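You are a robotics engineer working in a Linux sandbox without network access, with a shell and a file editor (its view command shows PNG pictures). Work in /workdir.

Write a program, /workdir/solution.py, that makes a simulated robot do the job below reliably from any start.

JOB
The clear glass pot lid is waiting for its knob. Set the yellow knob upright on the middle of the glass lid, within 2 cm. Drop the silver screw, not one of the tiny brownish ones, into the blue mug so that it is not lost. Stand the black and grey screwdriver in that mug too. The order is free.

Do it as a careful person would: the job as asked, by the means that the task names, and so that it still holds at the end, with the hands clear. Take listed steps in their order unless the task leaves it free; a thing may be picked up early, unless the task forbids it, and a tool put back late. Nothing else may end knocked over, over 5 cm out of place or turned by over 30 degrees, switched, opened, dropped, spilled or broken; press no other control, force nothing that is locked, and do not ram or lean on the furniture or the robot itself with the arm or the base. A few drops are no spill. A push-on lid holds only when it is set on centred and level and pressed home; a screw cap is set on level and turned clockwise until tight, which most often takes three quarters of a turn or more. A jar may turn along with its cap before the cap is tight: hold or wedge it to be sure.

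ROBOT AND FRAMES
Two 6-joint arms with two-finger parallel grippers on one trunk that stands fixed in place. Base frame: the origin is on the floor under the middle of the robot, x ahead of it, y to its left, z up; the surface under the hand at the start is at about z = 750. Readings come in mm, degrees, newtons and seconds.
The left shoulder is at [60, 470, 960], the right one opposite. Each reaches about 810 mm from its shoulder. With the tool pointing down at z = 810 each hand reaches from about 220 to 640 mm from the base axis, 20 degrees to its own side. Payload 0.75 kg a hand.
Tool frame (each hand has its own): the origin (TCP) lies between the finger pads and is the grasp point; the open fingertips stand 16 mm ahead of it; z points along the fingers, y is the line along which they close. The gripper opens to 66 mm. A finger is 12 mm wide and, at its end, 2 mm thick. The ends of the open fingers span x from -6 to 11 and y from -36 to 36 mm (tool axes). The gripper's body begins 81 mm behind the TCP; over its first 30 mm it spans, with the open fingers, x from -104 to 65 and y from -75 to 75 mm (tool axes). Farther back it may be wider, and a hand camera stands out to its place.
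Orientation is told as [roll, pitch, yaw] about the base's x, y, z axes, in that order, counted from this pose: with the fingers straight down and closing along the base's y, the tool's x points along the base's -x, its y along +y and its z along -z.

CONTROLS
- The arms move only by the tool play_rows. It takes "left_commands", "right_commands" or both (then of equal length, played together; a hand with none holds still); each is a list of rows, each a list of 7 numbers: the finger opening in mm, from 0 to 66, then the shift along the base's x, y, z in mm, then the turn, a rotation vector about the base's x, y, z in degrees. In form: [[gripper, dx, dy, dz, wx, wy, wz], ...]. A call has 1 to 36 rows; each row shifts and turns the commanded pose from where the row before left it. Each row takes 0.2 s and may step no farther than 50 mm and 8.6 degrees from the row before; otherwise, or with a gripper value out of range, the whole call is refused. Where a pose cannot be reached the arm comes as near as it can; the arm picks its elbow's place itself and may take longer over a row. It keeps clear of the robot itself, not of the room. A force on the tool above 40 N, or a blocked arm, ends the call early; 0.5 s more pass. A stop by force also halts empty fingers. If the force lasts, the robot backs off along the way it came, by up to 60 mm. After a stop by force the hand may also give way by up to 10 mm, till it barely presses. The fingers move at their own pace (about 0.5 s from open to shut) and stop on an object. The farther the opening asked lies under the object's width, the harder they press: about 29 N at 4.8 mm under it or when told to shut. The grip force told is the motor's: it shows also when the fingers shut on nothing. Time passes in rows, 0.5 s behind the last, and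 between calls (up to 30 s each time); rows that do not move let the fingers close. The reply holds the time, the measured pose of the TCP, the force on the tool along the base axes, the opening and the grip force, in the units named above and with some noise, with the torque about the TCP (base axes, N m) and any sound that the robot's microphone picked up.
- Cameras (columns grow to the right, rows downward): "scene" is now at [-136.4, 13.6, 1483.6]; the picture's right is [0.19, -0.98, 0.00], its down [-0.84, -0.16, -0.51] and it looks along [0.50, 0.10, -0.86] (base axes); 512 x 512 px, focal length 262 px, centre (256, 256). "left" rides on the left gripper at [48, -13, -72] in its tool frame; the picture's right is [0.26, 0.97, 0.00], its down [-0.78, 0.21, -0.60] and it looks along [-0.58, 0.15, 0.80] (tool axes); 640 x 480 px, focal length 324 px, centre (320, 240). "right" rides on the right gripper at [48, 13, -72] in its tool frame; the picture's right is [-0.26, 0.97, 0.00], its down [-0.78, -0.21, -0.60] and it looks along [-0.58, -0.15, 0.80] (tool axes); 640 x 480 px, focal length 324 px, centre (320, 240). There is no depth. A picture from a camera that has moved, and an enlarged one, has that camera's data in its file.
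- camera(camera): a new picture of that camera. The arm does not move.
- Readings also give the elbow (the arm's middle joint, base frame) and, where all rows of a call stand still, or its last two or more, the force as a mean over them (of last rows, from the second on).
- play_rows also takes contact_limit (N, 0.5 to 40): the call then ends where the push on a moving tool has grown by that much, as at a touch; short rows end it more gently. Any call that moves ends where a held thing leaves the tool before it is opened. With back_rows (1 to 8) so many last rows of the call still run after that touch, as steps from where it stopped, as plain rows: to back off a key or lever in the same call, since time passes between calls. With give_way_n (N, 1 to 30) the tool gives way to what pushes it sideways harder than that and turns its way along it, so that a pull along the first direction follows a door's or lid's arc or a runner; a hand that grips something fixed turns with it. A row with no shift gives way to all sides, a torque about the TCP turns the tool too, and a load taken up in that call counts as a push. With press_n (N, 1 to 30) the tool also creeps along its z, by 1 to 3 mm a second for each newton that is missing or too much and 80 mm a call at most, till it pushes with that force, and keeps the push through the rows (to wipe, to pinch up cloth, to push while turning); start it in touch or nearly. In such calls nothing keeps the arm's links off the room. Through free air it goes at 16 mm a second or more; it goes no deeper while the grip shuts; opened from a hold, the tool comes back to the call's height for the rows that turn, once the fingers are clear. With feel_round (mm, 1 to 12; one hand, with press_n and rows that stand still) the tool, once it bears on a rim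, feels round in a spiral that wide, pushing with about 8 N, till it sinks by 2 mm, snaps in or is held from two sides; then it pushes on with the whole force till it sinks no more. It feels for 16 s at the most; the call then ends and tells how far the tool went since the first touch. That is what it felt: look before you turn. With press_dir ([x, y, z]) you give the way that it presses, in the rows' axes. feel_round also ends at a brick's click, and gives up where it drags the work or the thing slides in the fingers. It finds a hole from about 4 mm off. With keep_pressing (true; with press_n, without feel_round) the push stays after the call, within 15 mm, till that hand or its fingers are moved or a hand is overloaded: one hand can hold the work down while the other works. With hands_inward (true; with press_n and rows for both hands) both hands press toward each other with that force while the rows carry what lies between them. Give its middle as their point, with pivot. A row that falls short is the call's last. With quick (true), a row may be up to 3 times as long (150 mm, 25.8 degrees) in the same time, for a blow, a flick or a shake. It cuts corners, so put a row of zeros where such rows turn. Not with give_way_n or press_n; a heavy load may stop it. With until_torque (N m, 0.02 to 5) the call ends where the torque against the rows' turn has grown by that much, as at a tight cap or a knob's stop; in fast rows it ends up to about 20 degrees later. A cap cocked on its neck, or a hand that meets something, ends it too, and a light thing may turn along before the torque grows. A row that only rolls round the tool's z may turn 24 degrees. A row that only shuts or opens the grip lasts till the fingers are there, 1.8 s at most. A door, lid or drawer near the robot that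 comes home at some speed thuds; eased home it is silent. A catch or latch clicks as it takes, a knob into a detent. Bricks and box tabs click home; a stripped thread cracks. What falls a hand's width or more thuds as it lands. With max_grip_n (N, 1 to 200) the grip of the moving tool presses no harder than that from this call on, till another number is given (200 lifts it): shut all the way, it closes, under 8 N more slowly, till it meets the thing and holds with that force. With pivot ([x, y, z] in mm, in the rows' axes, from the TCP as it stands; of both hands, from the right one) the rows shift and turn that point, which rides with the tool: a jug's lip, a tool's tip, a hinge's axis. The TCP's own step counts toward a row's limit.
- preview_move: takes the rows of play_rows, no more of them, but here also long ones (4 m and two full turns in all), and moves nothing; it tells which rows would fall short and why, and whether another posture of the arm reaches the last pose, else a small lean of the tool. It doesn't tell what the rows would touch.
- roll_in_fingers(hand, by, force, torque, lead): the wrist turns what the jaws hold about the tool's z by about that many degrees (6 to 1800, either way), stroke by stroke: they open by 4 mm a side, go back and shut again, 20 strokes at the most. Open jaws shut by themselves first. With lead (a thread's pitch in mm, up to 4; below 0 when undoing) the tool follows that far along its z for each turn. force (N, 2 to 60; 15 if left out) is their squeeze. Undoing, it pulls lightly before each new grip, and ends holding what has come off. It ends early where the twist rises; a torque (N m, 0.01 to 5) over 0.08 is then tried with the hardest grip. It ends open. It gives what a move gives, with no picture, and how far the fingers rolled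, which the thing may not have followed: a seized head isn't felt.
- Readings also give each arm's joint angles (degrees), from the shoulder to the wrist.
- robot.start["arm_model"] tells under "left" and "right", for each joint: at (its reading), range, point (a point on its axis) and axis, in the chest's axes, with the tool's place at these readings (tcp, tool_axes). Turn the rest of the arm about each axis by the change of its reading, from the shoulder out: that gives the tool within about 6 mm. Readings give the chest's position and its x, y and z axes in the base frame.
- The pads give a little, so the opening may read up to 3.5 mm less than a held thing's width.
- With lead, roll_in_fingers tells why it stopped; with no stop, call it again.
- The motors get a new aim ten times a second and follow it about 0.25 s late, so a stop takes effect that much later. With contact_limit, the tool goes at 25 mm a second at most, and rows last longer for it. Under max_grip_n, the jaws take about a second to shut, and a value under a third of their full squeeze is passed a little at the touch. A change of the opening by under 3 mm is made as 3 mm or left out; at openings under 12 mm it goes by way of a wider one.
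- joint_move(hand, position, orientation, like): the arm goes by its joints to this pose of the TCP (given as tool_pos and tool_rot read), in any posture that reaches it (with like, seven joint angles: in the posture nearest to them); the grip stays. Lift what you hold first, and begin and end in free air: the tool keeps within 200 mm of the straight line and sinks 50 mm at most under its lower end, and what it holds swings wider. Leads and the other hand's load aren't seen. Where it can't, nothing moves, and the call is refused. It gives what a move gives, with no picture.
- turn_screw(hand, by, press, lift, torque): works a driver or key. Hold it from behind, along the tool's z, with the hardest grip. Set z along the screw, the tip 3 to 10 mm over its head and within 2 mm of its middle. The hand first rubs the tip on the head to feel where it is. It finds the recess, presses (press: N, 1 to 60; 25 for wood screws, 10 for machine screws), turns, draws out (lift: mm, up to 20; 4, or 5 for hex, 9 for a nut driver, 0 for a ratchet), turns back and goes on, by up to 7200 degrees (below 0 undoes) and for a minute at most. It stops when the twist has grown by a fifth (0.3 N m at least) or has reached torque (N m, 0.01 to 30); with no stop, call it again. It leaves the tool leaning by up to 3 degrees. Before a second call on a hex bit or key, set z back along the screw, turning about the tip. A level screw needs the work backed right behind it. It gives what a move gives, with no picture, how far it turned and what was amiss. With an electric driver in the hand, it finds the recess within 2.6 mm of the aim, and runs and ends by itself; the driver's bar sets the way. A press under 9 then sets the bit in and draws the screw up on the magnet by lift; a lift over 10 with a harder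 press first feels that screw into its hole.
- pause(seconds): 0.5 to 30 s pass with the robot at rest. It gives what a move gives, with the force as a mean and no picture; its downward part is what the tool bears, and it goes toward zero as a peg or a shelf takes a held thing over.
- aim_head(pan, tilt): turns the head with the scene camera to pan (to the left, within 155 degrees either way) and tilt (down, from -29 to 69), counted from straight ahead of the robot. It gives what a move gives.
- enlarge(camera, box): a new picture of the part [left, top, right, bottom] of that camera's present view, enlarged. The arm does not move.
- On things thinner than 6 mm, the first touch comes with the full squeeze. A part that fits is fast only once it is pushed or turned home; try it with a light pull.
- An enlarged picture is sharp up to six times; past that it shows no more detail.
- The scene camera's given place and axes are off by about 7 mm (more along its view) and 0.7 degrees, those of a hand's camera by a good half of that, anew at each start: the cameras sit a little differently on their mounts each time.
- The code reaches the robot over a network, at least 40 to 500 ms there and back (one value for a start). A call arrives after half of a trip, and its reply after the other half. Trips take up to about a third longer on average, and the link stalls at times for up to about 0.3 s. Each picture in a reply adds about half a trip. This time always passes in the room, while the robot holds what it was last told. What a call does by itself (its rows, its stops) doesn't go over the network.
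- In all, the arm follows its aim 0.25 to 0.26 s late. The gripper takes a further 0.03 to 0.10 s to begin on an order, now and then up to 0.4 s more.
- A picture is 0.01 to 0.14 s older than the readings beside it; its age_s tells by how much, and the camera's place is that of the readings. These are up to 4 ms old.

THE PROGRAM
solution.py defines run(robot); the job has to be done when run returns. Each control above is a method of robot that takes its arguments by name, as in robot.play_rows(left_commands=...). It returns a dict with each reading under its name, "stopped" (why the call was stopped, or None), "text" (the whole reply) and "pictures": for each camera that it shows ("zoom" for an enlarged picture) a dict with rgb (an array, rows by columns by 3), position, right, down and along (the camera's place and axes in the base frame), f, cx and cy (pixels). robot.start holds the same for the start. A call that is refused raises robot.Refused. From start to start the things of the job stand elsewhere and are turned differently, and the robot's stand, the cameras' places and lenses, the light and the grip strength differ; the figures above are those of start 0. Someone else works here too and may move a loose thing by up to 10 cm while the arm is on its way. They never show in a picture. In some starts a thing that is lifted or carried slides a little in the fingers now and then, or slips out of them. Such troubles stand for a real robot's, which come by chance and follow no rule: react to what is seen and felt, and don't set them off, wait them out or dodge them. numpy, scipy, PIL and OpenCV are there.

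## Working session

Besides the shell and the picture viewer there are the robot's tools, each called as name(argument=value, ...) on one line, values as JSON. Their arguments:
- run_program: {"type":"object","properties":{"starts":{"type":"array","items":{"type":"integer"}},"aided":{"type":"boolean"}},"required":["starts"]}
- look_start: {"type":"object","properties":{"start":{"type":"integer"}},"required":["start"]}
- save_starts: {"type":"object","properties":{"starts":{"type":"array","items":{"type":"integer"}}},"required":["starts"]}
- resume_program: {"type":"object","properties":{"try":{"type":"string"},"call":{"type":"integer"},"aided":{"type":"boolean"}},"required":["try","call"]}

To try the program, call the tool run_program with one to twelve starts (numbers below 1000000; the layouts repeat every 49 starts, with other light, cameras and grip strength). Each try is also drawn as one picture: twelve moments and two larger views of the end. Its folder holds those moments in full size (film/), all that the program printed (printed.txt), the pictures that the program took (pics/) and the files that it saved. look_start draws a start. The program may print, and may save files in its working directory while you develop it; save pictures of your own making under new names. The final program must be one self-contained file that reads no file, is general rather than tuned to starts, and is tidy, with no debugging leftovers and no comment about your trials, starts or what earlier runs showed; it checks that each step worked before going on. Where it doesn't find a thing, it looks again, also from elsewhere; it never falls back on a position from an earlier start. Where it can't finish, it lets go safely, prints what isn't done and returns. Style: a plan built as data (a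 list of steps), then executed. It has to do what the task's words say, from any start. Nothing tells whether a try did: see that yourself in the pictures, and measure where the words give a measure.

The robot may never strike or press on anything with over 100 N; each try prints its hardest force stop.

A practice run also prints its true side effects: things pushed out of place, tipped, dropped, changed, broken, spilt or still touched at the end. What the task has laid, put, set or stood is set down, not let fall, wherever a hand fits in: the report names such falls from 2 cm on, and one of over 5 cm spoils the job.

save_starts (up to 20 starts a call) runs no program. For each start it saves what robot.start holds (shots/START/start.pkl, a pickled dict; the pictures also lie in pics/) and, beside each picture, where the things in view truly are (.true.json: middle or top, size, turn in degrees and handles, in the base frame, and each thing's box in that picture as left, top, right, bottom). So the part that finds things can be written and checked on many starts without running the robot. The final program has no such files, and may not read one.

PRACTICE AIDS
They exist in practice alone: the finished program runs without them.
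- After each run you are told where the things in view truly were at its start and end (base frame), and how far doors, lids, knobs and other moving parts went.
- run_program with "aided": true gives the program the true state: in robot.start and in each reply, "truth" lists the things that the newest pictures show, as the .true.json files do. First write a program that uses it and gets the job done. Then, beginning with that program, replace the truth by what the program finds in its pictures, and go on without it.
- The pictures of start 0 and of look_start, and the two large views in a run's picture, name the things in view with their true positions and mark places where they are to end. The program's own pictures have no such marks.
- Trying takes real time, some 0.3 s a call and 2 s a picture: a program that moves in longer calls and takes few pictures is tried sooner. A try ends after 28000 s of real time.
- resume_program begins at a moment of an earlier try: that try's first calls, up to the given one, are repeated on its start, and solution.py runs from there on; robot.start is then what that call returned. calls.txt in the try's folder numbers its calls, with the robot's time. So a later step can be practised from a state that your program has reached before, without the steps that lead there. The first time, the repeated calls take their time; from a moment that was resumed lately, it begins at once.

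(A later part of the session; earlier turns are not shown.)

```bash
cd /workdir; mkdir -p dev view; cat > dev/montage.py <<'E'
import pickle, json, numpy as np, cv2, sys
def load(s):
    return pickle.load(open(f'/workdir/shots/{s}/start.pkl','rb'))
def truth(s):
    T={}
    for c in ['scene','left','right']:
        for t in json.load(open(f'/workdir/shots/{s}/pics/000_{c}.true.json'))['things']:
            T.setdefault(t['name'],t)
    return T
if __name__=='__main__':
    for k in range(0,35,12):
        ims=[]
        for s in range(k,k+12):
            if s>34: ims.append(np.zeros((330,512,3),np.uint8)); continue
            im=load(s)['pictures']['scene']['rgb'][20:350].copy()
            cv2.putText(im,str(s),(5,25),0,0.8,(255,0,0),2)
            ims.append(im)
        m=np.vstack([np.hstack(ims[i:i+3]) for i in range(0,12,3)])
        cv2.imwrite(f'view/m{k}.png',m[...,::-1])
    for s in range(35):
        T=truth(s); d=load(s)
        print(s, d['head pan, tilt'], d['left_tool_pos'], d['right_tool_pos'], d['pictures']['scene']['position'], d['pictures']['scene']['f'], d['pictures']['left']['f'])
        for n in ['lid knob','glass lid','silver screw','mug','cross-head screwdriver','electric pot']:
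            t=T.get(n)
            print('    ',n, t and (t['centre'],t['size'],t['yaw'],t['tilt'],t['foot_top_z']))
        print('    ',[n for n in T if n not in ['lid knob','glass lid','silver screw','mug','cross-head screwdriver','electric pot']])
E
python3 dev/montage.py
```

```text
0 [10.9, 59.1] [368.6, 198.2, 1030.9] [346.7, -70.5, 1029.5] [-136.4   13.6 1483.6] 262.1 324.3
     lid knob ([293.0, 435.0, 762.0], [49.0, 52.0, 24.0], 167.0, 0, [750.0, 773.0])
     glass lid ([431.0, 197.0, 761.0], [157.0, 161.0, 22.0], -88.0, 0, [750.0, 772.0])
     silver screw ([352.0, -23.0, 757.0], [8.0, 8.0, 15.0], -56.0, 0, [750.0, 765.0])
     mug ([389.0, -221.0, 797.0], [116.0, 78.0, 95.0], 7.0, 0, [750.0, 845.0])
     cross-head screwdriver ([300.0, -102.0, 762.0], [28.0, 28.0, 225.0], 0.0, 88, [745.0, 779.0])
     electric pot ([560.0, -9.0, 802.0], [173.0, 231.0, 104.0], -90.0, 180, [750.0, 854.0])
     ['round base cover', 'black screw', 'click pen', 'lid latch']
1 [-5.0, 61.3] [319.5, 269.6, 1118.1] [344.7, -81.1, 1030.0] [-138.1   -6.1 1481. ] 216.9 324.3
     lid knob ([455.0, 317.0, 762.0], [49.0, 52.0, 24.0], 137.0, 0, [750.0, 773.0])
     glass lid ([584.0, 181.0, 761.0], [157.0, 161.0, 22.0], 88.0, 0, [750.0, 772.0])
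     silver screw ([357.0, 197.0, 757.0], [8.0, 8.0, 15.0], 71.0, 0, [750.0, 765.0])
     mug ([410.0, -108.0, 797.0], [116.0, 78.0, 95.0], -90.0, 0, [750.0, 845.0])
     cross-head screwdriver ([300.0, -102.0, 762.0], [28.0, 28.0, 225.0], 0.0, 88, [745.0, 779.0])
     electric pot ([560.0, -9.0, 802.0], [173.0, 231.0, 104.0], -90.0, 180, [750.0, 854.0])
     ['round base cover', 'black screw', 'lid latch']
2 [-3.1, 53.5] [317.3, 157.6, 1030.8] [330.6, -127.4, 1030.8] [-128.7   -4.3 1491. ] 217.2 324.3
     lid knob ([332.0, 211.0, 762.0], [49.0, 52.0, 24.0], 159.0, 0, [750.0, 773.0])
     glass lid ([587.0, 182.0, 761.0], [157.0, 161.0, 22.0], -1.0, 0, [750.0, 772.0])
     silver screw ([318.0, 146.0, 757.0], [8.0, 8.0, 15.0], 147.0, 0, [750.0, 765.0])
     mug ([439.0, -190.0, 797.0], [116.0, 78.0, 95.0], 60.0, 0, [750.0, 845.0])
     cross-head screwdriver ([350.0, -102.0, 762.0], [28.0, 28.0, 225.0], 0.0, 88, [745.0, 779.0])
     electric pot ([610.0, -9.0, 802.0], [173.0, 231.0, 104.0], -90.0, 180, [750.0, 854.0])
     ['round base cover', 'black screw', 'pot switch']
3 [3.3, 44.3] [352.7, 225.8, 1062.0] [335.7, -112.3, 1030.7] [-119.4    5.1 1504.4] 264.0 324.3
     lid knob ([421.0, 326.0, 762.0], [49.0, 52.0, 24.0], -41.0, 0, [750.0, 773.0])
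     glass lid ([634.0, 225.0, 761.0], [157.0, 161.0, 22.0], 131.0, 0, [750.0, 772.0])
     silver screw ([418.0, 159.0, 757.0], [8.0, 8.0, 15.0], -1.0, 0, [750.0, 765.0])
     mug ([575.0, -176.0, 797.0], [116.0, 78.0, 95.0], 173.0, 0, [750.0, 845.0])
     cross-head screwdriver ([400.0, -102.0, 762.0], [28.0, 28.0, 225.0], 0.0, 88, [745.0, 779.0])
     electric pot ([660.0, -9.0, 802.0], [173.0, 231.0, 104.0], -90.0, 180, [750.0, 854.0])
     ['round base cover']
4 [6.8, 50.1] [402.8, 264.8, 1030.9] [280.7, -70.5, 1056.6] [-125.4    9.7 1495.8] 210.5 324.3
     lid knob ([292.0, 302.0, 762.0], [49.0, 52.0, 24.0], -112.0, 0, [750.0, 773.0])
     glass lid ([628.0, 244.0, 761.0], [157.0, 161.0, 22.0], 56.0, 0, [750.0, 772.0])
     silver screw ([376.0, 186.0, 757.0], [8.0, 8.0, 15.0], -12.0, 0, [750.0, 765.0])
     mug ([456.0, -180.0, 797.0], [116.0, 78.0, 95.0], 103.0, 0, [750.0, 845.0])
     cross-head screwdriver ([350.0, -102.0, 762.0], [28.0, 28.0, 225.0], 0.0, 88, [745.0, 779.0])
     electric pot ([610.0, -9.0, 802.0], [173.0, 231.0, 104.0], -90.0, 180, [750.0, 854.0])
     ['round base cover', 'click pen', 'power bank']
5 [4.6, 48.7] [316.0, 160.2, 1051.8] [316.0, -160.2, 1031.2] [-123.7    6.8 1497.8] 200.7 324.3
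     lid knob ([462.0, 374.0, 762.0], [49.0, 52.0, 24.0], -34.0, 0, [750.0, 773.0])
     glass lid ([433.0, 156.0, 761.0], [157.0, 161.0, 22.0], -95.0, 0, [750.0, 772.0])
     silver screw ([375.0, -17.0, 757.0], [8.0, 8.0, 15.0], 55.0, 0, [750.0, 765.0])
     mug ([448.0, -236.0, 797.0], [116.0, 78.0, 95.0], -12.0, 0, [750.0, 845.0])
     cross-head screwdriver ([350.0, -152.0, 762.0], [28.0, 28.0, 225.0], 0.0, 88, [745.0, 779.0])
     electric pot ([610.0, -59.0, 802.0], [173.0, 231.0, 104.0], -90.0, 180, [750.0, 854.0])
     ['round base cover', 'black screw', 'pot switch']
6 [-0.2, 46.0] [293.1, 199.0, 1101.3] [342.6, -89.0, 1030.8] [-1.2080e+02 -2.0000e-01  1.5018e+03] 227.0 324.3
     lid knob ([414.0, 359.0, 762.0], [49.0, 52.0, 24.0], -146.0, 0, [750.0, 773.0])
     glass lid ([571.0, 204.0, 761.0], [157.0, 161.0, 22.0], 4.0, 0, [750.0, 772.0])
     silver screw None
     mug ([510.0, -158.0, 797.0], [116.0, 78.0, 95.0], -90.0, 0, [750.0, 845.0])
     cross-head screwdriver ([400.0, -152.0, 762.0], [28.0, 28.0, 225.0], 0.0, 88, [745.0, 779.0])
     electric pot ([660.0, -59.0, 802.0], [173.0, 231.0, 104.0], -90.0, 180, [750.0, 854.0])
     ['round base cover', 'pot switch']
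7 [18.4, 54.0] [351.3, 227.2, 1062.2] [350.1, -54.6, 1028.7] [-133.1   24.5 1490.3] 229.8 324.3
     lid knob ([364.0, 306.0, 762.0], [49.0, 52.0, 24.0], -39.0, 0, [750.0, 773.0])
     glass lid ([557.0, 274.0, 761.0], [157.0, 161.0, 22.0], 158.0, 0, [750.0, 772.0])
     silver screw ([428.0, 74.0, 757.0], [8.0, 8.0, 15.0], 138.0, 0, [750.0, 765.0])
     mug ([460.0, -58.0, 797.0], [116.0, 78.0, 95.0], -90.0, 0, [750.0, 845.0])
     cross-head screwdriver ([350.0, -52.0, 762.0], [28.0, 28.0, 225.0], 0.0, 88, [745.0, 779.0])
     electric pot ([610.0, 41.0, 802.0], [173.0, 231.0, 104.0], -90.0, 180, [750.0, 854.0])
     ['round base cover', 'black screw', 'pot switch']
8 [13.4, 42.8] [285.9, 210.4, 1150.9] [289.9, -0.2, 1029.3] [-120.4   20.6 1506.6] 202.3 324.3
     lid knob ([416.0, 455.0, 762.0], [49.0, 52.0, 24.0], -48.0, 0, [750.0, 773.0])
     glass lid ([561.0, 265.0, 761.0], [157.0, 161.0, 22.0], -125.0, 0, [750.0, 772.0])
     silver screw ([348.0, 248.0, 757.0], [8.0, 8.0, 15.0], 57.0, 0, [750.0, 765.0])
     mug ([469.0, -165.0, 797.0], [116.0, 78.0, 95.0], 149.0, 0, [750.0, 845.0])
     cross-head screwdriver ([350.0, -52.0, 762.0], [28.0, 28.0, 225.0], 0.0, 88, [745.0, 779.0])
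     electric pot ([610.0, 41.0, 802.0], [173.0, 231.0, 104.0], -90.0, 180, [750.0, 854.0])
     ['round base cover', 'pot switch']
9 [-2.7, 53.1] [361.2, 211.7, 1063.3] [273.5, -96.0, 1074.6] [-128.1   -3.7 1491.5] 240.6 324.3
     lid knob ([367.0, 259.0, 762.0], [49.0, 52.0, 24.0], -148.0, 0, [750.0, 773.0])
     glass lid ([530.0, 268.0, 761.0], [157.0, 161.0, 22.0], -107.0, 0, [750.0, 772.0])
     silver screw None
     mug ([495.0, -212.0, 797.0], [116.0, 78.0, 95.0], -80.0, 0, [750.0, 845.0])
     cross-head screwdriver ([350.0, -102.0, 762.0], [28.0, 28.0, 225.0], 0.0, 88, [745.0, 779.0])
     electric pot ([610.0, -9.0, 802.0], [173.0, 231.0, 104.0], -90.0, 180, [750.0, 854.0])
     ['pot switch', 'round base cover']
10 [9.6, 46.2] [368.9, 196.9, 1031.4] [286.7, -43.5, 1067.9] [-122.3   14.4 1501.4] 258.0 324.3
     lid knob ([378.0, 448.0, 762.0], [49.0, 52.0, 24.0], -180.0, 0, [750.0, 773.0])
     glass lid ([593.0, 226.0, 761.0], [157.0, 161.0, 22.0], 118.0, 0, [750.0, 772.0])
     silver screw ([467.0, 63.0, 757.0], [8.0, 8.0, 15.0], 35.0, 0, [750.0, 765.0])
     mug ([552.0, -212.0, 797.0], [116.0, 78.0, 95.0], -68.0, 0, [750.0, 845.0])
     cross-head screwdriver ([350.0, -102.0, 762.0], [28.0, 28.0, 225.0], 0.0, 88, [745.0, 779.0])
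     electric pot ([610.0, -9.0, 802.0], [173.0, 231.0, 104.0], -90.0, 180, [750.0, 854.0])
     ['pot switch', 'round base cover']
11 [5.3, 57.9] [348.6, 231.1, 1074.9] [288.1, -38.2, 1081.4] [-134.     6.8 1485.2] 256.9 324.3
     lid knob ([300.0, 351.0, 762.0], [49.0, 52.0, 24.0], -37.0, 0, [750.0, 773.0])
     glass lid ([556.0, 269.0, 761.0], [157.0, 161.0, 22.0], -90.0, 0, [750.0, 772.0])
     silver screw ([473.0, 151.0, 757.0], [8.0, 8.0, 15.0], -169.0, 0, [750.0, 765.0])
     mug ([544.0, -213.0, 797.0], [116.0, 78.0, 95.0], -75.0, 0, [750.0, 845.0])
     cross-head screwdriver ([350.0, -102.0, 762.0], [28.0, 28.0, 225.0], 0.0, 88, [745.0, 779.0])
     electric pot None
     ['round base cover', 'pot switch']
12 [-0.7, 62.6] [267.5, 112.5, 1087.0] [320.5, -150.6, 1031.7] [-1.3960e+02 -8.0000e-01  1.4794e+03] 205.8 324.3
     lid knob ([278.0, 237.0, 762.0], [49.0, 52.0, 24.0], -136.0, 0, [750.0, 773.0])
     glass lid ([541.0, 224.0, 761.0], [157.0, 161.0, 22.0], 85.0, 0, [750.0, 772.0])
     silver screw ([404.0, 12.0, 757.0], [8.0, 8.0, 15.0], -169.0, 0, [750.0, 765.0])
     mug ([469.0, -196.0, 797.0], [116.0, 78.0, 95.0], -157.0, 0, [750.0, 845.0])
     cross-head screwdriver ([350.0, -102.0, 762.0], [28.0, 28.0, 225.0], 0.0, 88, [745.0, 779.0])
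     electric pot ([610.0, -9.0, 802.0], [173.0, 231.0, 104.0], -90.0, 180, [750.0, 854.0])
     ['round base cover', 'black screw']
13 [1.7, 50.7] [290.3, 203.3, 1113.0] [272.8, -99.7, 1085.9] [-125.5    2.4 1494.9] 258.4 324.3
     lid knob ([216.0, 297.0, 762.0], [49.0, 52.0, 24.0], -62.0, 0, [750.0, 773.0])
     glass lid ([508.0, 198.0, 761.0], [157.0, 161.0, 22.0], -1.0, 0, [750.0, 772.0])
     silver screw ([260.0, 118.0, 757.0], [8.0, 8.0, 15.0], -110.0, 0, [750.0, 765.0])
     mug ([445.0, -178.0, 797.0], [116.0, 78.0, 95.0], 139.0, 0, [750.0, 845.0])
     cross-head screwdriver ([300.0, -102.0, 762.0], [28.0, 28.0, 225.0], 0.0, 88, [745.0, 779.0])
     electric pot ([560.0, -9.0, 802.0], [173.0, 231.0, 104.0], -90.0, 180, [750.0, 854.0])
     ['round base cover']
14 [4.2, 60.4] [298.2, 191.7, 1097.7] [280.1, -74.0, 1053.1] [-137.     5.1 1482. ] 252.5 324.3
     lid knob ([217.0, 359.0, 762.0], [49.0, 52.0, 24.0], -51.0, 0, [750.0, 773.0])
     glass lid ([518.0, 210.0, 761.0], [157.0, 161.0, 22.0], 160.0, 0, [750.0, 772.0])
     silver screw ([392.0, 150.0, 757.0], [8.0, 8.0, 15.0], -14.0, 0, [750.0, 765.0])
     mug ([443.0, -189.0, 797.0], [116.0, 78.0, 95.0], 25.0, 0, [750.0, 845.0])
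     cross-head screwdriver ([300.0, -102.0, 762.0], [28.0, 28.0, 225.0], 0.0, 88, [745.0, 779.0])
     electric pot ([560.0, -9.0, 802.0], [173.0, 231.0, 104.0], -90.0, 180, [750.0, 854.0])
     ['round base cover', 'pot switch']
15 [7.5, 44.8] [390.7, 256.4, 1031.6] [342.1, -90.6, 1030.6] [-120.5   11.4 1503.6] 230.4 324.3
     lid knob ([235.0, 397.0, 762.0], [49.0, 52.0, 24.0], -48.0, 0, [750.0, 773.0])
     glass lid ([561.0, 244.0, 761.0], [157.0, 161.0, 22.0], 21.0, 0, [750.0, 772.0])
     silver screw ([407.0, -17.0, 757.0], [8.0, 8.0, 15.0], 64.0, 0, [750.0, 765.0])
     mug ([463.0, -188.0, 797.0], [116.0, 78.0, 95.0], -28.0, 0, [750.0, 845.0])
     cross-head screwdriver ([300.0, -102.0, 762.0], [28.0, 28.0, 225.0], 0.0, 88, [745.0, 779.0])
     electric pot ([560.0, -9.0, 802.0], [173.0, 231.0, 104.0], -90.0, 180, [750.0, 854.0])
     ['round base cover', 'black screw', 'click pen', 'power bank', 'lid latch']
16 [16.4, 45.6] [365.8, 281.5, 1060.2] [289.3, 11.7, 1028.5] [-124.    24.4 1502.3] 209.7 324.3
     lid knob ([289.0, 471.0, 762.0], [49.0, 52.0, 24.0], 10.0, 0, [750.0, 773.0])
     glass lid ([428.0, 295.0, 761.0], [157.0, 161.0, 22.0], -16.0, 0, [750.0, 772.0])
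     silver screw ([378.0, 171.0, 757.0], [8.0, 8.0, 15.0], -168.0, 0, [750.0, 765.0])
     mug ([479.0, -122.0, 797.0], [116.0, 78.0, 95.0], 151.0, 0, [750.0, 845.0])
     cross-head screwdriver ([350.0, -52.0, 762.0], [28.0, 28.0, 225.0], 0.0, 88, [745.0, 779.0])
     electric pot ([610.0, 41.0, 802.0], [173.0, 231.0, 104.0], -90.0, 180, [750.0, 854.0])
     ['round base cover']
17 [4.0, 43.6] [322.3, 267.1, 1123.5] [349.0, -61.1, 1029.4] [-118.8    6.2 1505.4] 195.3 324.3
     lid knob ([308.0, 375.0, 762.0], [49.0, 52.0, 24.0], -10.0, 0, [750.0, 773.0])
     glass lid ([683.0, 260.0, 761.0], [157.0, 161.0, 22.0], -91.0, 0, [750.0, 772.0])
     silver screw ([478.0, 106.0, 757.0], [8.0, 8.0, 15.0], -96.0, 0, [750.0, 765.0])
     mug ([558.0, -168.0, 797.0], [116.0, 78.0, 95.0], -75.0, 0, [750.0, 845.0])
     cross-head screwdriver ([400.0, -52.0, 762.0], [28.0, 28.0, 225.0], 0.0, 88, [745.0, 779.0])
     electric pot ([660.0, 41.0, 802.0], [173.0, 231.0, 104.0], -90.0, 180, [750.0, 854.0])
     ['round base cover']
18 [-7.3, 50.1] [325.0, 140.6, 1030.6] [273.8, -95.1, 1101.2] [-125.6  -10.4 1495.7] 223.2 324.3
     lid knob ([349.0, 200.0, 762.0], [49.0, 52.0, 24.0], 61.0, 0, [750.0, 773.0])
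     glass lid ([534.0, 212.0, 761.0], [157.0, 161.0, 22.0], -98.0, 0, [750.0, 772.0])
     silver screw ([425.0, 47.0, 757.0], [8.0, 8.0, 15.0], 111.0, 0, [750.0, 765.0])
     mug ([426.0, -195.0, 797.0], [116.0, 78.0, 95.0], -167.0, 0, [750.0, 845.0])
     cross-head screwdriver ([300.0, -102.0, 762.0], [28.0, 28.0, 225.0], 0.0, 88, [745.0, 779.0])
     electric pot ([560.0, -9.0, 802.0], [173.0, 231.0, 104.0], -90.0, 180, [750.0, 854.0])
     ['round base cover', 'pot switch']
19 [8.6, 44.4] [326.0, 139.3, 1030.8] [270.2, -106.5, 1096.4] [-120.4   13.2 1504.1] 201.7 324.3
     lid knob ([391.0, 382.0, 762.0], [49.0, 52.0, 24.0], -132.0, 0, [750.0, 773.0])
     glass lid ([612.0, 138.0, 761.0], [157.0, 161.0, 22.0], 85.0, 0, [750.0, 772.0])
     silver screw ([407.0, 114.0, 757.0], [8.0, 8.0, 15.0], 22.0, 0, [750.0, 765.0])
     mug ([462.0, -227.0, 797.0], [116.0, 78.0, 95.0], -104.0, 0, [750.0, 845.0])
     cross-head screwdriver ([350.0, -152.0, 762.0], [28.0, 28.0, 225.0], 0.0, 88, [745.0, 779.0])
     electric pot ([610.0, -59.0, 802.0], [173.0, 231.0, 104.0], -90.0, 180, [750.0, 854.0])
     ['round base cover', 'pot switch']
20 [5.7, 50.0] [333.3, 120.5, 1031.0] [271.4, -102.9, 1058.7] [-125.2    8.2 1495.8] 244.3 324.3
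     lid knob ([380.0, 315.0, 762.0], [49.0, 52.0, 24.0], 164.0, 0, [750.0, 773.0])
     glass lid ([528.0, 125.0, 761.0], [157.0, 161.0, 22.0], -179.0, 0, [750.0, 772.0])
     silver screw ([397.0, -82.0, 757.0], [8.0, 8.0, 15.0], -99.0, 0, [750.0, 765.0])
     mug ([460.0, -158.0, 797.0], [116.0, 78.0, 95.0], -90.0, 0, [750.0, 845.0])
     cross-head screwdriver ([350.0, -152.0, 762.0], [28.0, 28.0, 225.0], 0.0, 88, [745.0, 779.0])
     electric pot ([610.0, -59.0, 802.0], [173.0, 231.0, 104.0], -90.0, 180, [750.0, 854.0])
     ['round base cover', 'pot switch']
21 [-1.7, 42.8] [294.0, 197.6, 1143.8] [271.0, -103.8, 1059.8] [-118.    -2.6 1506.7] 250.1 324.3
     lid knob ([327.0, 269.0, 762.0], [49.0, 52.0, 24.0], -105.0, 0, [750.0, 773.0])
     glass lid ([536.0, 204.0, 761.0], [157.0, 161.0, 22.0], -169.0, 0, [750.0, 772.0])
     silver screw ([350.0, 101.0, 757.0], [8.0, 8.0, 15.0], -80.0, 0, [750.0, 765.0])
     mug ([448.0, -169.0, 797.0], [116.0, 78.0, 95.0], -20.0, 0, [750.0, 845.0])
     cross-head screwdriver ([350.0, -102.0, 762.0], [28.0, 28.0, 225.0], 0.0, 88, [745.0, 779.0])
     electric pot None
     ['round base cover']
22 [-1.5, 61.9] [361.6, 210.5, 1057.1] [276.1, -88.0, 1055.7] [-138.8   -1.8 1480.1] 201.6 324.3
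     lid knob ([434.0, 387.0, 762.0], [49.0, 52.0, 24.0], -101.0, 0, [750.0, 773.0])
     glass lid ([490.0, 232.0, 761.0], [157.0, 161.0, 22.0], 34.0, 0, [750.0, 772.0])
     silver screw ([361.0, 162.0, 757.0], [8.0, 8.0, 15.0], -135.0, 0, [750.0, 765.0])
     mug ([442.0, -228.0, 797.0], [116.0, 78.0, 95.0], -63.0, 0, [750.0, 845.0])
     cross-head screwdriver ([350.0, -102.0, 762.0], [28.0, 28.0, 225.0], 0.0, 88, [745.0, 779.0])
     electric pot ([610.0, -9.0, 802.0], [173.0, 231.0, 104.0], -90.0, 180, [750.0, 854.0])
     ['round base cover']
23 [4.9, 42.9] [356.6, 219.9, 1058.1] [272.8, -98.1, 1097.9] [-118.4    7.6 1506.4] 199.2 324.3
     lid knob ([375.0, 182.0, 762.0], [49.0, 52.0, 24.0], -45.0, 0, [750.0, 773.0])
     glass lid ([551.0, 217.0, 761.0], [157.0, 161.0, 22.0], -34.0, 0, [750.0, 772.0])
     silver screw ([412.0, 47.0, 757.0], [8.0, 8.0, 15.0], -39.0, 0, [750.0, 765.0])
     mug ([460.0, -108.0, 797.0], [116.0, 78.0, 95.0], -90.0, 0, [750.0, 845.0])
     cross-head screwdriver ([350.0, -102.0, 762.0], [28.0, 28.0, 225.0], 0.0, 88, [745.0, 779.0])
     electric pot ([610.0, -9.0, 802.0], [173.0, 231.0, 104.0], -90.0, 180, [750.0, 854.0])
     ['round base cover', 'black screw']
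24 [8.2, 44.9] [409.8, 240.9, 1031.4] [285.7, -50.1, 1057.2] [-120.6   12.4 1503.5] 230.1 324.3
     lid knob ([416.0, 330.0, 762.0], [49.0, 52.0, 24.0], -179.0, 0, [750.0, 773.0])
     glass lid ([465.0, 181.0, 761.0], [157.0, 161.0, 22.0], 84.0, 0, [750.0, 772.0])
     silver screw ([348.0, 101.0, 757.0], [8.0, 8.0, 15.0], -177.0, 0, [750.0, 765.0])
     mug ([509.0, -181.0, 797.0], [116.0, 78.0, 95.0], -30.0, 0, [750.0, 845.0])
     cross-head screwdriver ([350.0, -102.0, 762.0], [28.0, 28.0, 225.0], 0.0, 88, [745.0, 779.0])
     electric pot ([610.0, -9.0, 802.0], [173.0, 231.0, 104.0], -90.0, 180, [750.0, 854.0])
     ['round base cover', 'click pen', 'power bank']
25 [5.3, 53.1] [267.3, 113.8, 1066.3] [317.2, -158.0, 1081.4] [-128.3    7.2 1491.6] 260.6 324.3
     lid knob ([349.0, 198.0, 762.0], [49.0, 52.0, 24.0], 0.0, 0, [750.0, 773.0])
     glass lid ([588.0, 213.0, 761.0], [157.0, 161.0, 22.0], -96.0, 0, [750.0, 772.0])
     silver screw None
     mug ([544.0, -233.0, 797.0], [116.0, 78.0, 95.0], 146.0, 0, [750.0, 845.0])
     cross-head screwdriver ([400.0, -152.0, 762.0], [28.0, 28.0, 225.0], 0.0, 88, [745.0, 779.0])
     electric pot None
     []
26 [7.9, 49.1] [317.0, 158.6, 1072.3] [280.0, -74.2, 1086.1] [-124.7   11.4 1497.1] 249.3 324.3
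     lid knob ([466.0, 413.0, 762.0], [49.0, 52.0, 24.0], 77.0, 0, [750.0, 773.0])
     glass lid ([580.0, 229.0, 761.0], [157.0, 161.0, 22.0], 1.0, 0, [750.0, 772.0])
     silver screw ([504.0, 39.0, 757.0], [8.0, 8.0, 15.0], -74.0, 0, [750.0, 765.0])
     mug ([484.0, -190.0, 797.0], [116.0, 78.0, 95.0], -91.0, 0, [750.0, 845.0])
     cross-head screwdriver ([400.0, -102.0, 762.0], [28.0, 28.0, 225.0], 0.0, 88, [745.0, 779.0])
     electric pot None
     []
27 [7.6, 61.6] [295.4, 195.9, 1143.4] [342.2, -89.5, 1030.0] [-138.9    9.1 1480.6] 250.3 324.3
     lid knob ([345.0, 368.0, 762.0], [49.0, 52.0, 24.0], -132.0, 0, [750.0, 773.0])
     glass lid ([370.0, 214.0, 761.0], [157.0, 161.0, 22.0], 106.0, 0, [750.0, 772.0])
     silver screw ([388.0, -23.0, 757.0], [8.0, 8.0, 15.0], -121.0, 0, [750.0, 765.0])
     mug ([460.0, -108.0, 797.0], [116.0, 78.0, 95.0], -90.0, 0, [750.0, 845.0])
     cross-head screwdriver ([350.0, -102.0, 762.0], [28.0, 28.0, 225.0], 0.0, 88, [745.0, 779.0])
     electric pot ([610.0, -9.0, 802.0], [173.0, 231.0, 104.0], -90.0, 180, [750.0, 854.0])
     ['round base cover', 'black screw', 'pot switch']
28 [5.0, 57.5] [271.9, 227.5, 1150.7] [352.5, -33.7, 1028.5] [-133.5    6.5 1485.7] 219.6 324.3
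     lid knob ([230.0, 403.0, 762.0], [49.0, 52.0, 24.0], 60.0, 0, [750.0, 773.0])
     glass lid ([507.0, 231.0, 761.0], [157.0, 161.0, 22.0], 138.0, 0, [750.0, 772.0])
     silver screw ([300.0, 126.0, 757.0], [8.0, 8.0, 15.0], 22.0, 0, [750.0, 765.0])
     mug ([499.0, -185.0, 797.0], [116.0, 78.0, 95.0], -81.0, 0, [750.0, 845.0])
     cross-head screwdriver ([300.0, -102.0, 762.0], [28.0, 28.0, 225.0], 0.0, 88, [745.0, 779.0])
     electric pot ([560.0, -9.0, 802.0], [173.0, 231.0, 104.0], -90.0, 180, [750.0, 854.0])
     ['round base cover', 'black screw', 'lid latch']
29 [10.9, 60.9] [319.3, 153.3, 1031.3] [277.6, -85.6, 1099.6] [-138.7   13.1 1481.3] 197.1 324.3
     lid knob ([474.0, 378.0, 762.0], [49.0, 52.0, 24.0], -55.0, 0, [750.0, 773.0])
     glass lid ([622.0, 163.0, 761.0], [157.0, 161.0, 22.0], 23.0, 0, [750.0, 772.0])
     silver screw ([497.0, 74.0, 757.0], [8.0, 8.0, 15.0], 60.0, 0, [750.0, 765.0])
     mug ([571.0, -238.0, 797.0], [116.0, 78.0, 95.0], -85.0, 0, [750.0, 845.0])
     cross-head screwdriver ([400.0, -152.0, 762.0], [28.0, 28.0, 225.0], 0.0, 88, [745.0, 779.0])
     electric pot None
     []
30 [7.7, 47.1] [313.3, 166.1, 1070.4] [332.9, -120.6, 1030.4] [-122.6   11.4 1500.1] 247.7 324.3
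     lid knob ([376.0, 353.0, 762.0], [49.0, 52.0, 24.0], -36.0, 0, [750.0, 773.0])
     glass lid ([589.0, 210.0, 761.0], [157.0, 161.0, 22.0], 116.0, 0, [750.0, 772.0])
     silver screw ([443.0, 181.0, 757.0], [8.0, 8.0, 15.0], 58.0, 0, [750.0, 765.0])
     mug ([585.0, -227.0, 797.0], [116.0, 78.0, 95.0], -65.0, 0, [750.0, 845.0])
     cross-head screwdriver ([400.0, -152.0, 762.0], [28.0, 28.0, 225.0], 0.0, 88, [745.0, 779.0])
     electric pot ([660.0, -59.0, 802.0], [173.0, 231.0, 104.0], -90.0, 180, [750.0, 854.0])
     ['round base cover']
31 [8.8, 59.4] [322.3, 267.3, 1122.3] [347.8, -66.1, 1030.3] [-136.4   11.  1483.2] 234.1 324.3
     lid knob ([307.0, 434.0, 762.0], [49.0, 52.0, 24.0], 16.0, 0, [750.0, 773.0])
     glass lid ([544.0, 200.0, 761.0], [157.0, 161.0, 22.0], 172.0, 0, [750.0, 772.0])
     silver screw ([341.0, 137.0, 757.0], [8.0, 8.0, 15.0], 68.0, 0, [750.0, 765.0])
     mug ([511.0, -224.0, 797.0], [116.0, 78.0, 95.0], -117.0, 0, [750.0, 845.0])
     cross-head screwdriver ([350.0, -102.0, 762.0], [28.0, 28.0, 225.0], 0.0, 88, [745.0, 779.0])
     electric pot ([610.0, -9.0, 802.0], [173.0, 231.0, 104.0], -90.0, 180, [750.0, 854.0])
     ['round base cover', 'black screw']
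32 [7.7, 38.7] [308.5, 174.0, 1120.5] [346.0, -74.7, 1030.6] [-115.6   12.3 1513.1] 218.0 324.3
     lid knob ([337.0, 410.0, 762.0], [49.0, 52.0, 24.0], 45.0, 0, [750.0, 773.0])
     glass lid ([450.0, 230.0, 761.0], [157.0, 161.0, 22.0], 112.0, 0, [750.0, 772.0])
     silver screw None
     mug ([592.0, -198.0, 797.0], [116.0, 78.0, 95.0], -26.0, 0, [750.0, 845.0])
     cross-head screwdriver ([400.0, -102.0, 762.0], [28.0, 28.0, 225.0], 0.0, 88, [745.0, 779.0])
     electric pot ([660.0, -9.0, 802.0], [173.0, 231.0, 104.0], -90.0, 180, [750.0, 854.0])
     ['round base cover']
33 [10.3, 59.6] [431.7, 328.2, 1031.1] [348.9, -61.5, 1029.2] [-137.    12.9 1482.9] 190.7 324.3
     lid knob ([391.0, 470.0, 762.0], [49.0, 52.0, 24.0], -70.0, 0, [750.0, 773.0])
     glass lid ([570.0, 230.0, 761.0], [157.0, 161.0, 22.0], -39.0, 0, [750.0, 772.0])
     silver screw ([417.0, -7.0, 757.0], [8.0, 8.0, 15.0], -47.0, 0, [750.0, 765.0])
     mug ([543.0, -183.0, 797.0], [116.0, 78.0, 95.0], -75.0, 0, [750.0, 845.0])
     cross-head screwdriver ([350.0, -102.0, 762.0], [28.0, 28.0, 225.0], 0.0, 88, [745.0, 779.0])
     electric pot ([610.0, -9.0, 802.0], [173.0, 231.0, 104.0], -90.0, 180, [750.0, 854.0])
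     ['round base cover', 'black screw', 'click pen', 'power bank', 'power bank button']
34 [10.9, 46.7] [335.4, 250.2, 1056.1] [348.7, -59.9, 1029.1] [-123.    16.1 1500.7] 245.0 324.3
     lid knob ([327.0, 445.0, 762.0], [49.0, 52.0, 24.0], 99.0, 0, [750.0, 773.0])
     glass lid ([497.0, 233.0, 761.0], [157.0, 161.0, 22.0], -85.0, 0, [750.0, 772.0])
     silver screw ([387.0, 170.0, 757.0], [8.0, 8.0, 15.0], 8.0, 0, [750.0, 765.0])
     mug ([509.0, -152.0, 797.0], [116.0, 78.0, 95.0], -108.0, 0, [750.0, 845.0])
     cross-head screwdriver ([350.0, -52.0, 762.0], [28.0, 28.0, 225.0], 0.0, 88, [745.0, 779.0])
     electric pot ([610.0, 41.0, 802.0], [173.0, 231.0, 104.0], -90.0, 180, [750.0, 854.0])
     ['round base cover', 'black screw', 'pot switch']
```

View /workdir/view/m0.png

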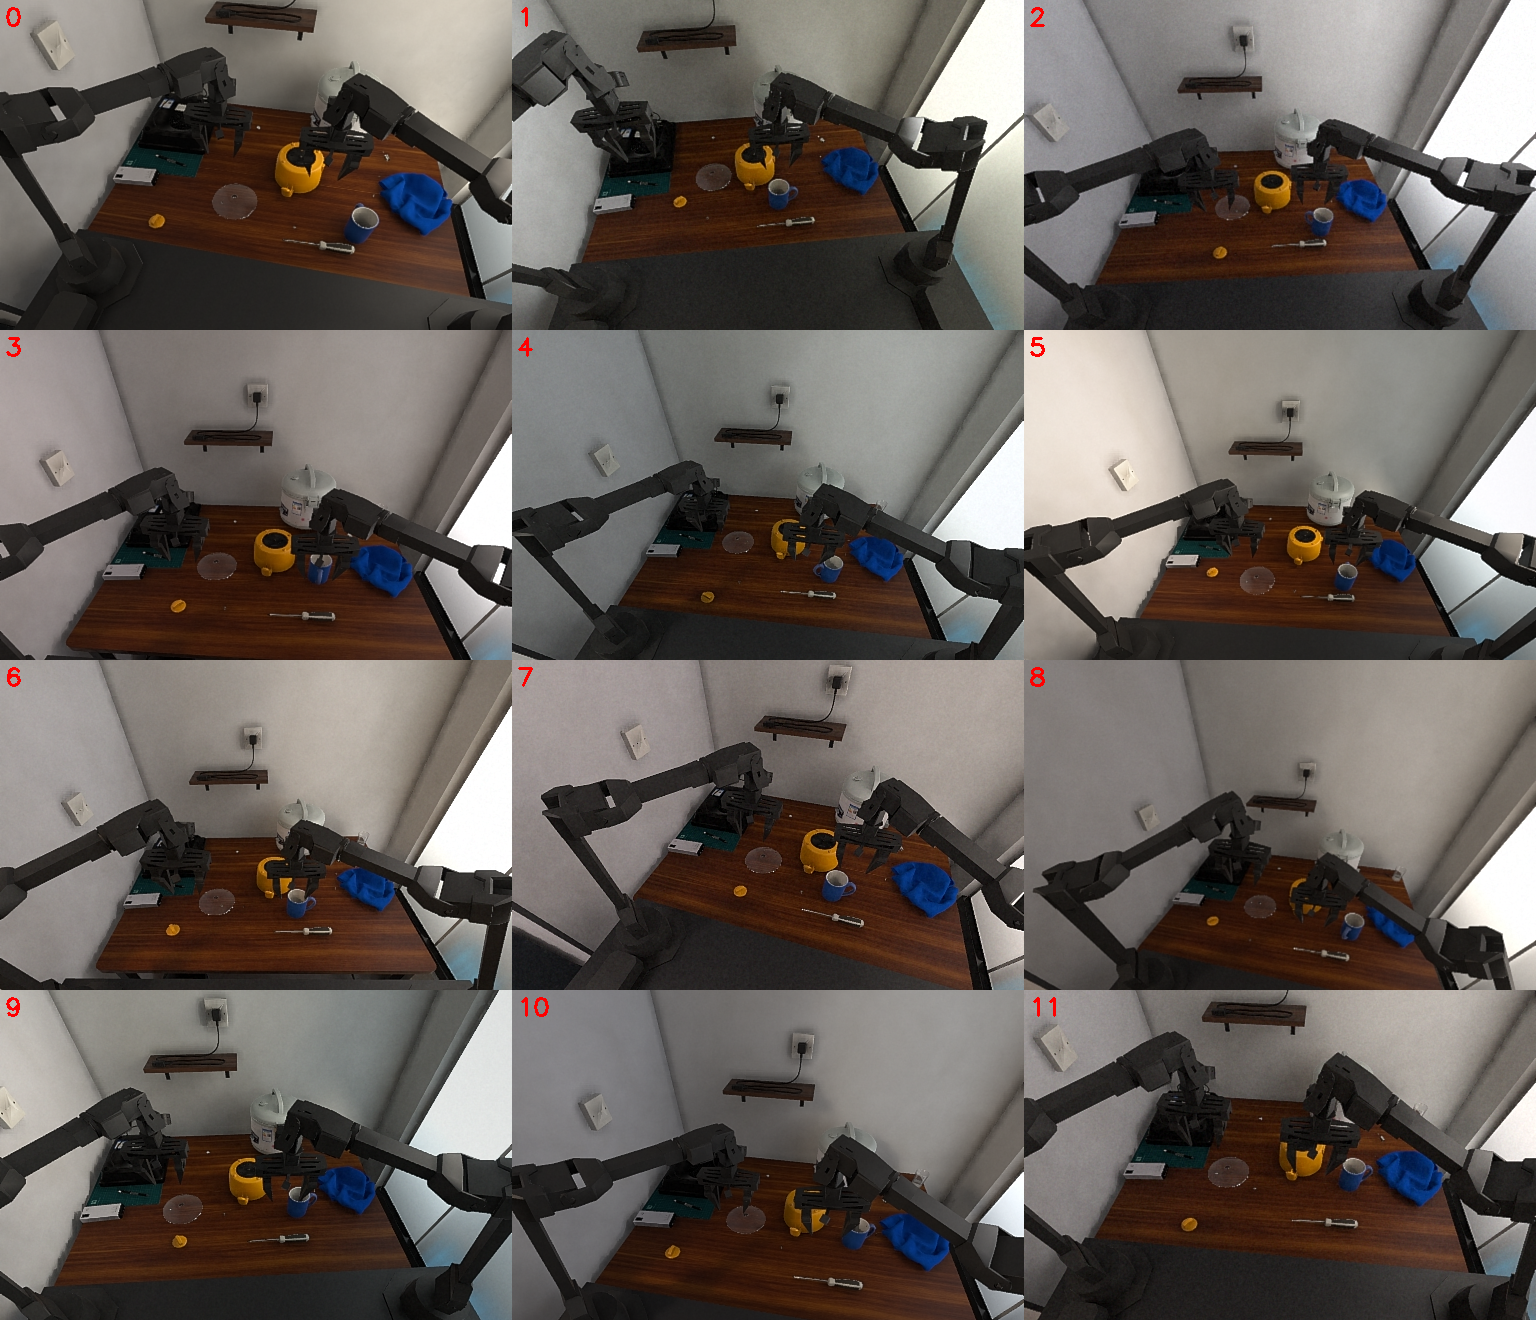

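View /workdir/view/m12.png

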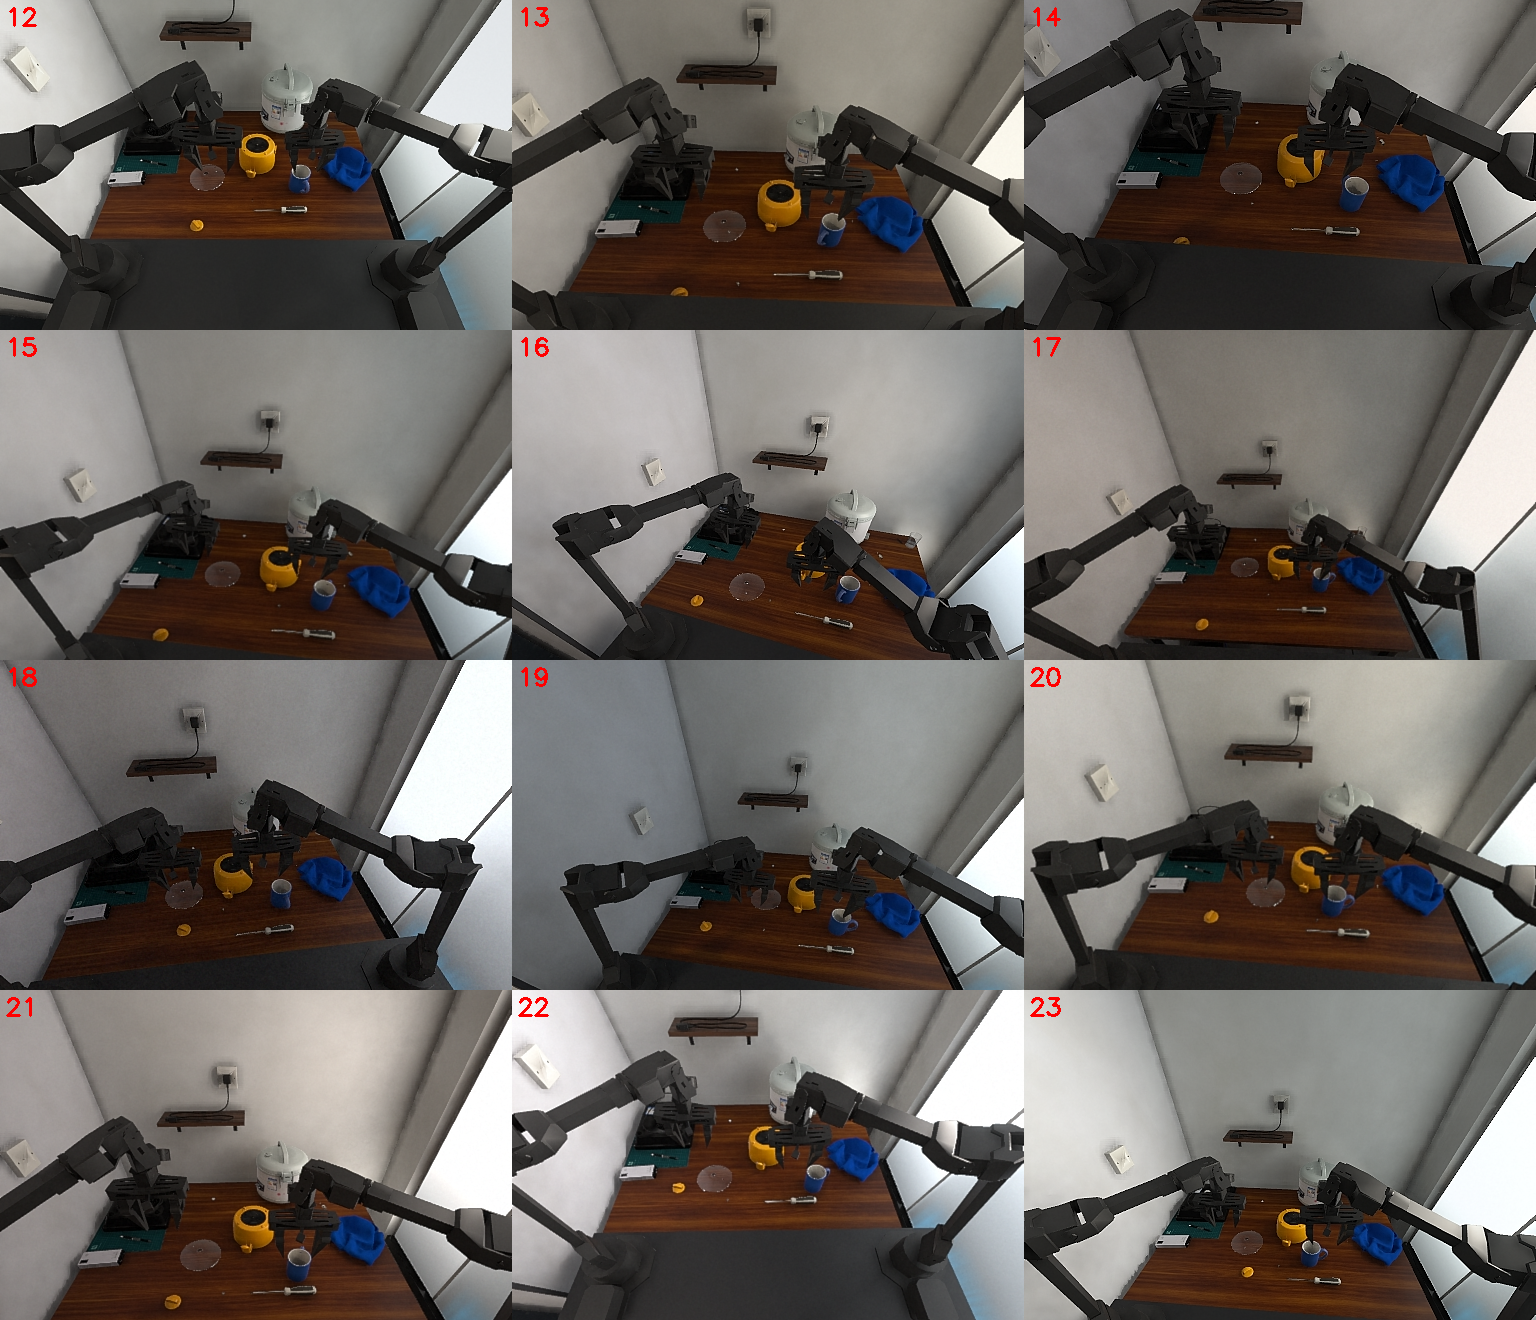

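```bash
cd /workdir; cat > solution.py <<'E'
import numpy as np, pickle, time
from scipy.spatial.transform import Rotation as Ro
LOG=[]
def rot(rpy):
    return Ro.from_euler('xyz',rpy,degrees=True).as_matrix()@np.diag([-1.,1,-1])
def proj(p,P):
    d=np.array(P)-p['position']; z=d@p['along']
    return np.array([p['cx']+p['f']*(d@p['right'])/z,p['cy']+p['f']*(d@p['down'])/z])
def run(robot):
    s=robot.start
    T={t['name']:t for t in s['truth']} if isinstance(s['truth'],list) else s['truth']
    print(type(s['truth']), list(T))
    print([m for m in dir(robot) if not m.startswith('_')])
    sc=s['pictures']['scene']
    for n,h in [('lid knob',15),('glass lid',35),('silver screw',15),('mug',35),('cross-head screwdriver',45)]:
        u=proj(sc,T[n]['centre'])
        r=robot.enlarge(camera='scene',box=[int(u[0]-h),int(u[1]-h),int(u[0]+h),int(u[1]+h)])
        z=r['pictures']['zoom']; print(n,r['text'][:300],z['rgb'].shape,z['f'],z['cx'],z['cy'],list(r['pictures']), list(r))
        LOG.append((n,r))
    cur=s
    def go(hand,P,rpy,g):
        nonlocal cur
        p=np.array(cur[hand+'_tool_pos']); R=rot(cur[hand+'_tool_rot'])
        d=np.array(P)-p; w=Ro.from_matrix(rot(rpy)@R.T).as_rotvec(degrees=True)
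        n=int(max(np.linalg.norm(d)/30,np.linalg.norm(w)/7,1))+1
        rows=[[g,*(d/n),*(w/n)]]*n
        t=time.time()
        cur=robot.play_rows(**{hand+'_commands':[list(map(float,r)) for r in rows]})
        print(hand,P,rpy,'->',cur[hand+'_tool_pos'],cur[hand+'_tool_rot'],cur[hand+'_force'],cur['stopped'],list(cur['pictures']),time.time()-t, cur['clock'])
        LOG.append(('go',cur))
    def pic(c):
        r=robot.camera(camera=c); LOG.append(('pic',r)); return r['pictures'][c]
    def zoom(c,u,h):
        r=robot.enlarge(camera=c,box=[int(max(0,u[0]-h)),int(max(0,u[1]-h)),int(u[0]+h),int(u[1]+h)]); LOG.append(('zoom',r))
    k=T['lid knob']['centre']; sw=T['silver screw']['centre']; l=T['glass lid']['centre']
    go('left',[k[0],k[1],850],[0,0,0],66); print(cur['text'])
    p=pic('left'); zoom('left',proj(p,k),100)
    go('left',[k[0],k[1],850],[0,0,0],66)
    go('left',[l[0],l[1],850],[0,0,0],30)
    p=pic('left')
    go('right',[sw[0],sw[1],810],[0,0,0],30)
    p=pic('right'); zoom('right',proj(p,sw),50)
    go('right',[sw[0],sw[1],810],[0,0,0],0)
    p=pic('right')
    p=pic('scene')
    print(robot.preview_move(right_commands=[[0,0,400,0,0,0,0]])['text'])
    pickle.dump(LOG,open('log.pkl','wb'))
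E
```

```text
(no output)
```

run_program(starts=[0], aided=true)

```text
start 0: the program ran to its end; ended at 11 s after 18 calls; force stops 0; side effects: none; picture: runs/004_start0/film.png
truly, at the start (base frame, mm): lid knob middle [293.0, 435.0, 762.0], turned 167.0 degrees; glass lid middle [431.0, 197.0, 761.0], turned -88.0 degrees; silver screw middle [352.0, -23.0, 757.0], turned -56.0 degrees; mug middle [389.0, -221.0, 797.0], turned 7.0 degrees; cross-head screwdriver middle [300.0, -102.0, 762.0], turned 0.0 degrees; round base cover middle [591.0, -8.0, 848.0], turned -90.0 degrees; black screw middle [591.0, -8.0, 844.0], turned -90.0 degrees; electric pot middle [560.0, -9.0, 802.0], turned -90.0 degrees; click pen middle [572.0, 480.0, 758.0], turned -104.0 degrees; lid latch middle [763.0, -159.0, 922.0], turned to -0.0 degrees (shut 0.0, open 60.0)
truly, at the end (base frame, mm): lid knob middle [293.0, 435.0, 762.0], turned 167.0 degrees; glass lid middle [431.0, 197.0, 761.0], turned -88.0 degrees; silver screw middle [352.0, -23.0, 757.0], turned -56.0 degrees; mug middle [389.0, -221.0, 797.0], turned 7.0 degrees; cross-head screwdriver middle [300.0, -102.0, 762.0], turned 0.0 degrees; electric pot middle [560.0, -9.0, 802.0], turned -90.0 degrees; round base cover middle [591.0, -8.0, 848.0], turned -90.0 degrees; click pen middle [572.0, 480.0, 758.0], turned -104.0 degrees; power bank middle [466.0, 580.0, 762.0], turned -85.0 degrees; silicone washer middle [850.0, 190.0, 751.0], turned -90.0 degrees
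truly, parts that move: lid latch turns from 0 (shut) to 60 (open) degrees: -0 at the start, -0 to -0 on the way, -0 at the end; power bank button slides from 0 (shut) to 1 (open) mm: -0 at the start, -0 to -0 on the way, -0 at the end; pen button slides from 0 (shut) to 5 (open) mm: -0 at the start, -0 to -0 on the way, -0 at the end
6.00 times; it has an f, cx and cy of its own (512, 512, 3) 4193.0 1856.0 544.0 ['zoom'] ['stopped', 'text', '16.00 times; it has an f, cx and cy of its own', 'truth', 'pictures']
glass lid 7.31 times; it has an f, cx and cy of its own (512, 512, 3) 1916.8 409.6 541.3 ['zoom'] ['stopped', 'text', '7.31 times; it has an f, cx and cy of its own', 'truth', 'pictures']
silver screw 16.00 times; it has an f, cx and cy of its own (512, 512, 3) 4193.0 -352.0 416.0 ['zoom'] ['stopped', 'text', '16.00 times; it has an f, cx and cy of its own', 'truth', 'pictures']
mug 7.31 times; it has an f, cx and cy of its own (512, 512, 3) 1916.8 -504.7 380.3 ['zoom'] ['stopped', 'text', '7.31 times; it has an f, cx and cy of its own', 'truth', 'pictures']
cross-head screwdriver 5.69 times; it has an f, cx and cy of its own (512, 512, 3) 1490.8 -96.7 221.9 ['zoom'] ['stopped', 'text', '5.69 times; it has an f, cx and cy of its own', 'truth', 'pictures']
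left [293.0, 435.0, 850] [0, 0, 0] -> [292.7, 435.4, 857.3] [-0.5, -0.1, -0.1] [6.6, -0.7, 2.0] None [] 0.9844071865081787 3.5
clock: 3.5
left_tool_pos: [292.7, 435.4, 857.3]
left_tool_rot: [-0.5, -0.1, -0.1]
left_force: [6.6, -0.7, 2.0]
left_torque: [0.09, 0.33, -0.05]
left_width: 66.1
left_gripper_force: 0.0
left_joint angles: [8.1, -7.7, 0.0, 141.7, 0.7, 46.0, 7.4]
left_elbow: [78.1, 466.9, 1265.1]
right_tool_pos: [346.7, -70.5, 1029.6]
right_tool_rot: [-0.7, 0.5, 0.1]
right_force: [-1.5, -0.2, -0.5]
right_torque: [0.02, -0.05, 0.0]
right_width: 66.1
right_gripper_force: 0.1
right_joint angles: [54.3, 28.9, 0.0, 54.3, 0.0, 97.6, 54.2]
right_elbow: [175.0, -310.0, 1193.9]
left joints allow a turn about the tool's z of: [180.0, -160.0]
chest position: [-0.2, -0.0, 960.1]
chest axes: [[1.0, 0.0, 0.0], [0.0, 1.0, 0.0], [0.0, 0.0, 1.0]]
head pan, tilt: [10.9, 59.1]
left [293.0, 435.0, 850] [0, 0, 0] -> [294.1, 435.6, 851.4] [-0.6, -0.8, 0.0] [1.8, 0.3, 6.9] None [] 0.3737480640411377 4.8
left [431.0, 197.0, 850] [0, 0, 0] -> [426.5, 200.6, 843.0] [0.4, 0.3, 0.3] [-13.2, 9.9, 0.9] None [] 0.8309164047241211 7.4
right [352.0, -23.0, 810] [0, 0, 0] -> [349.6, -26.8, 813.7] [0.2, -0.1, 0.0] [-6.6, -10.6, 2.8] None [] 0.7416303157806396 9.7
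right [352.0, -23.0, 810] [0, 0, 0] -> [351.2, -24.0, 809.4] [0.3, -0.2, 0.0] [-11.8, -16.2, 1.1] None [] 0.388932466506958 11.0
right hand would fall short: row 1 (row 1: joint 2 at its end (1 is at the shoulder); short by 319.0 mm and 0.0 degrees; no clear posture reaches the last pose from here)
```

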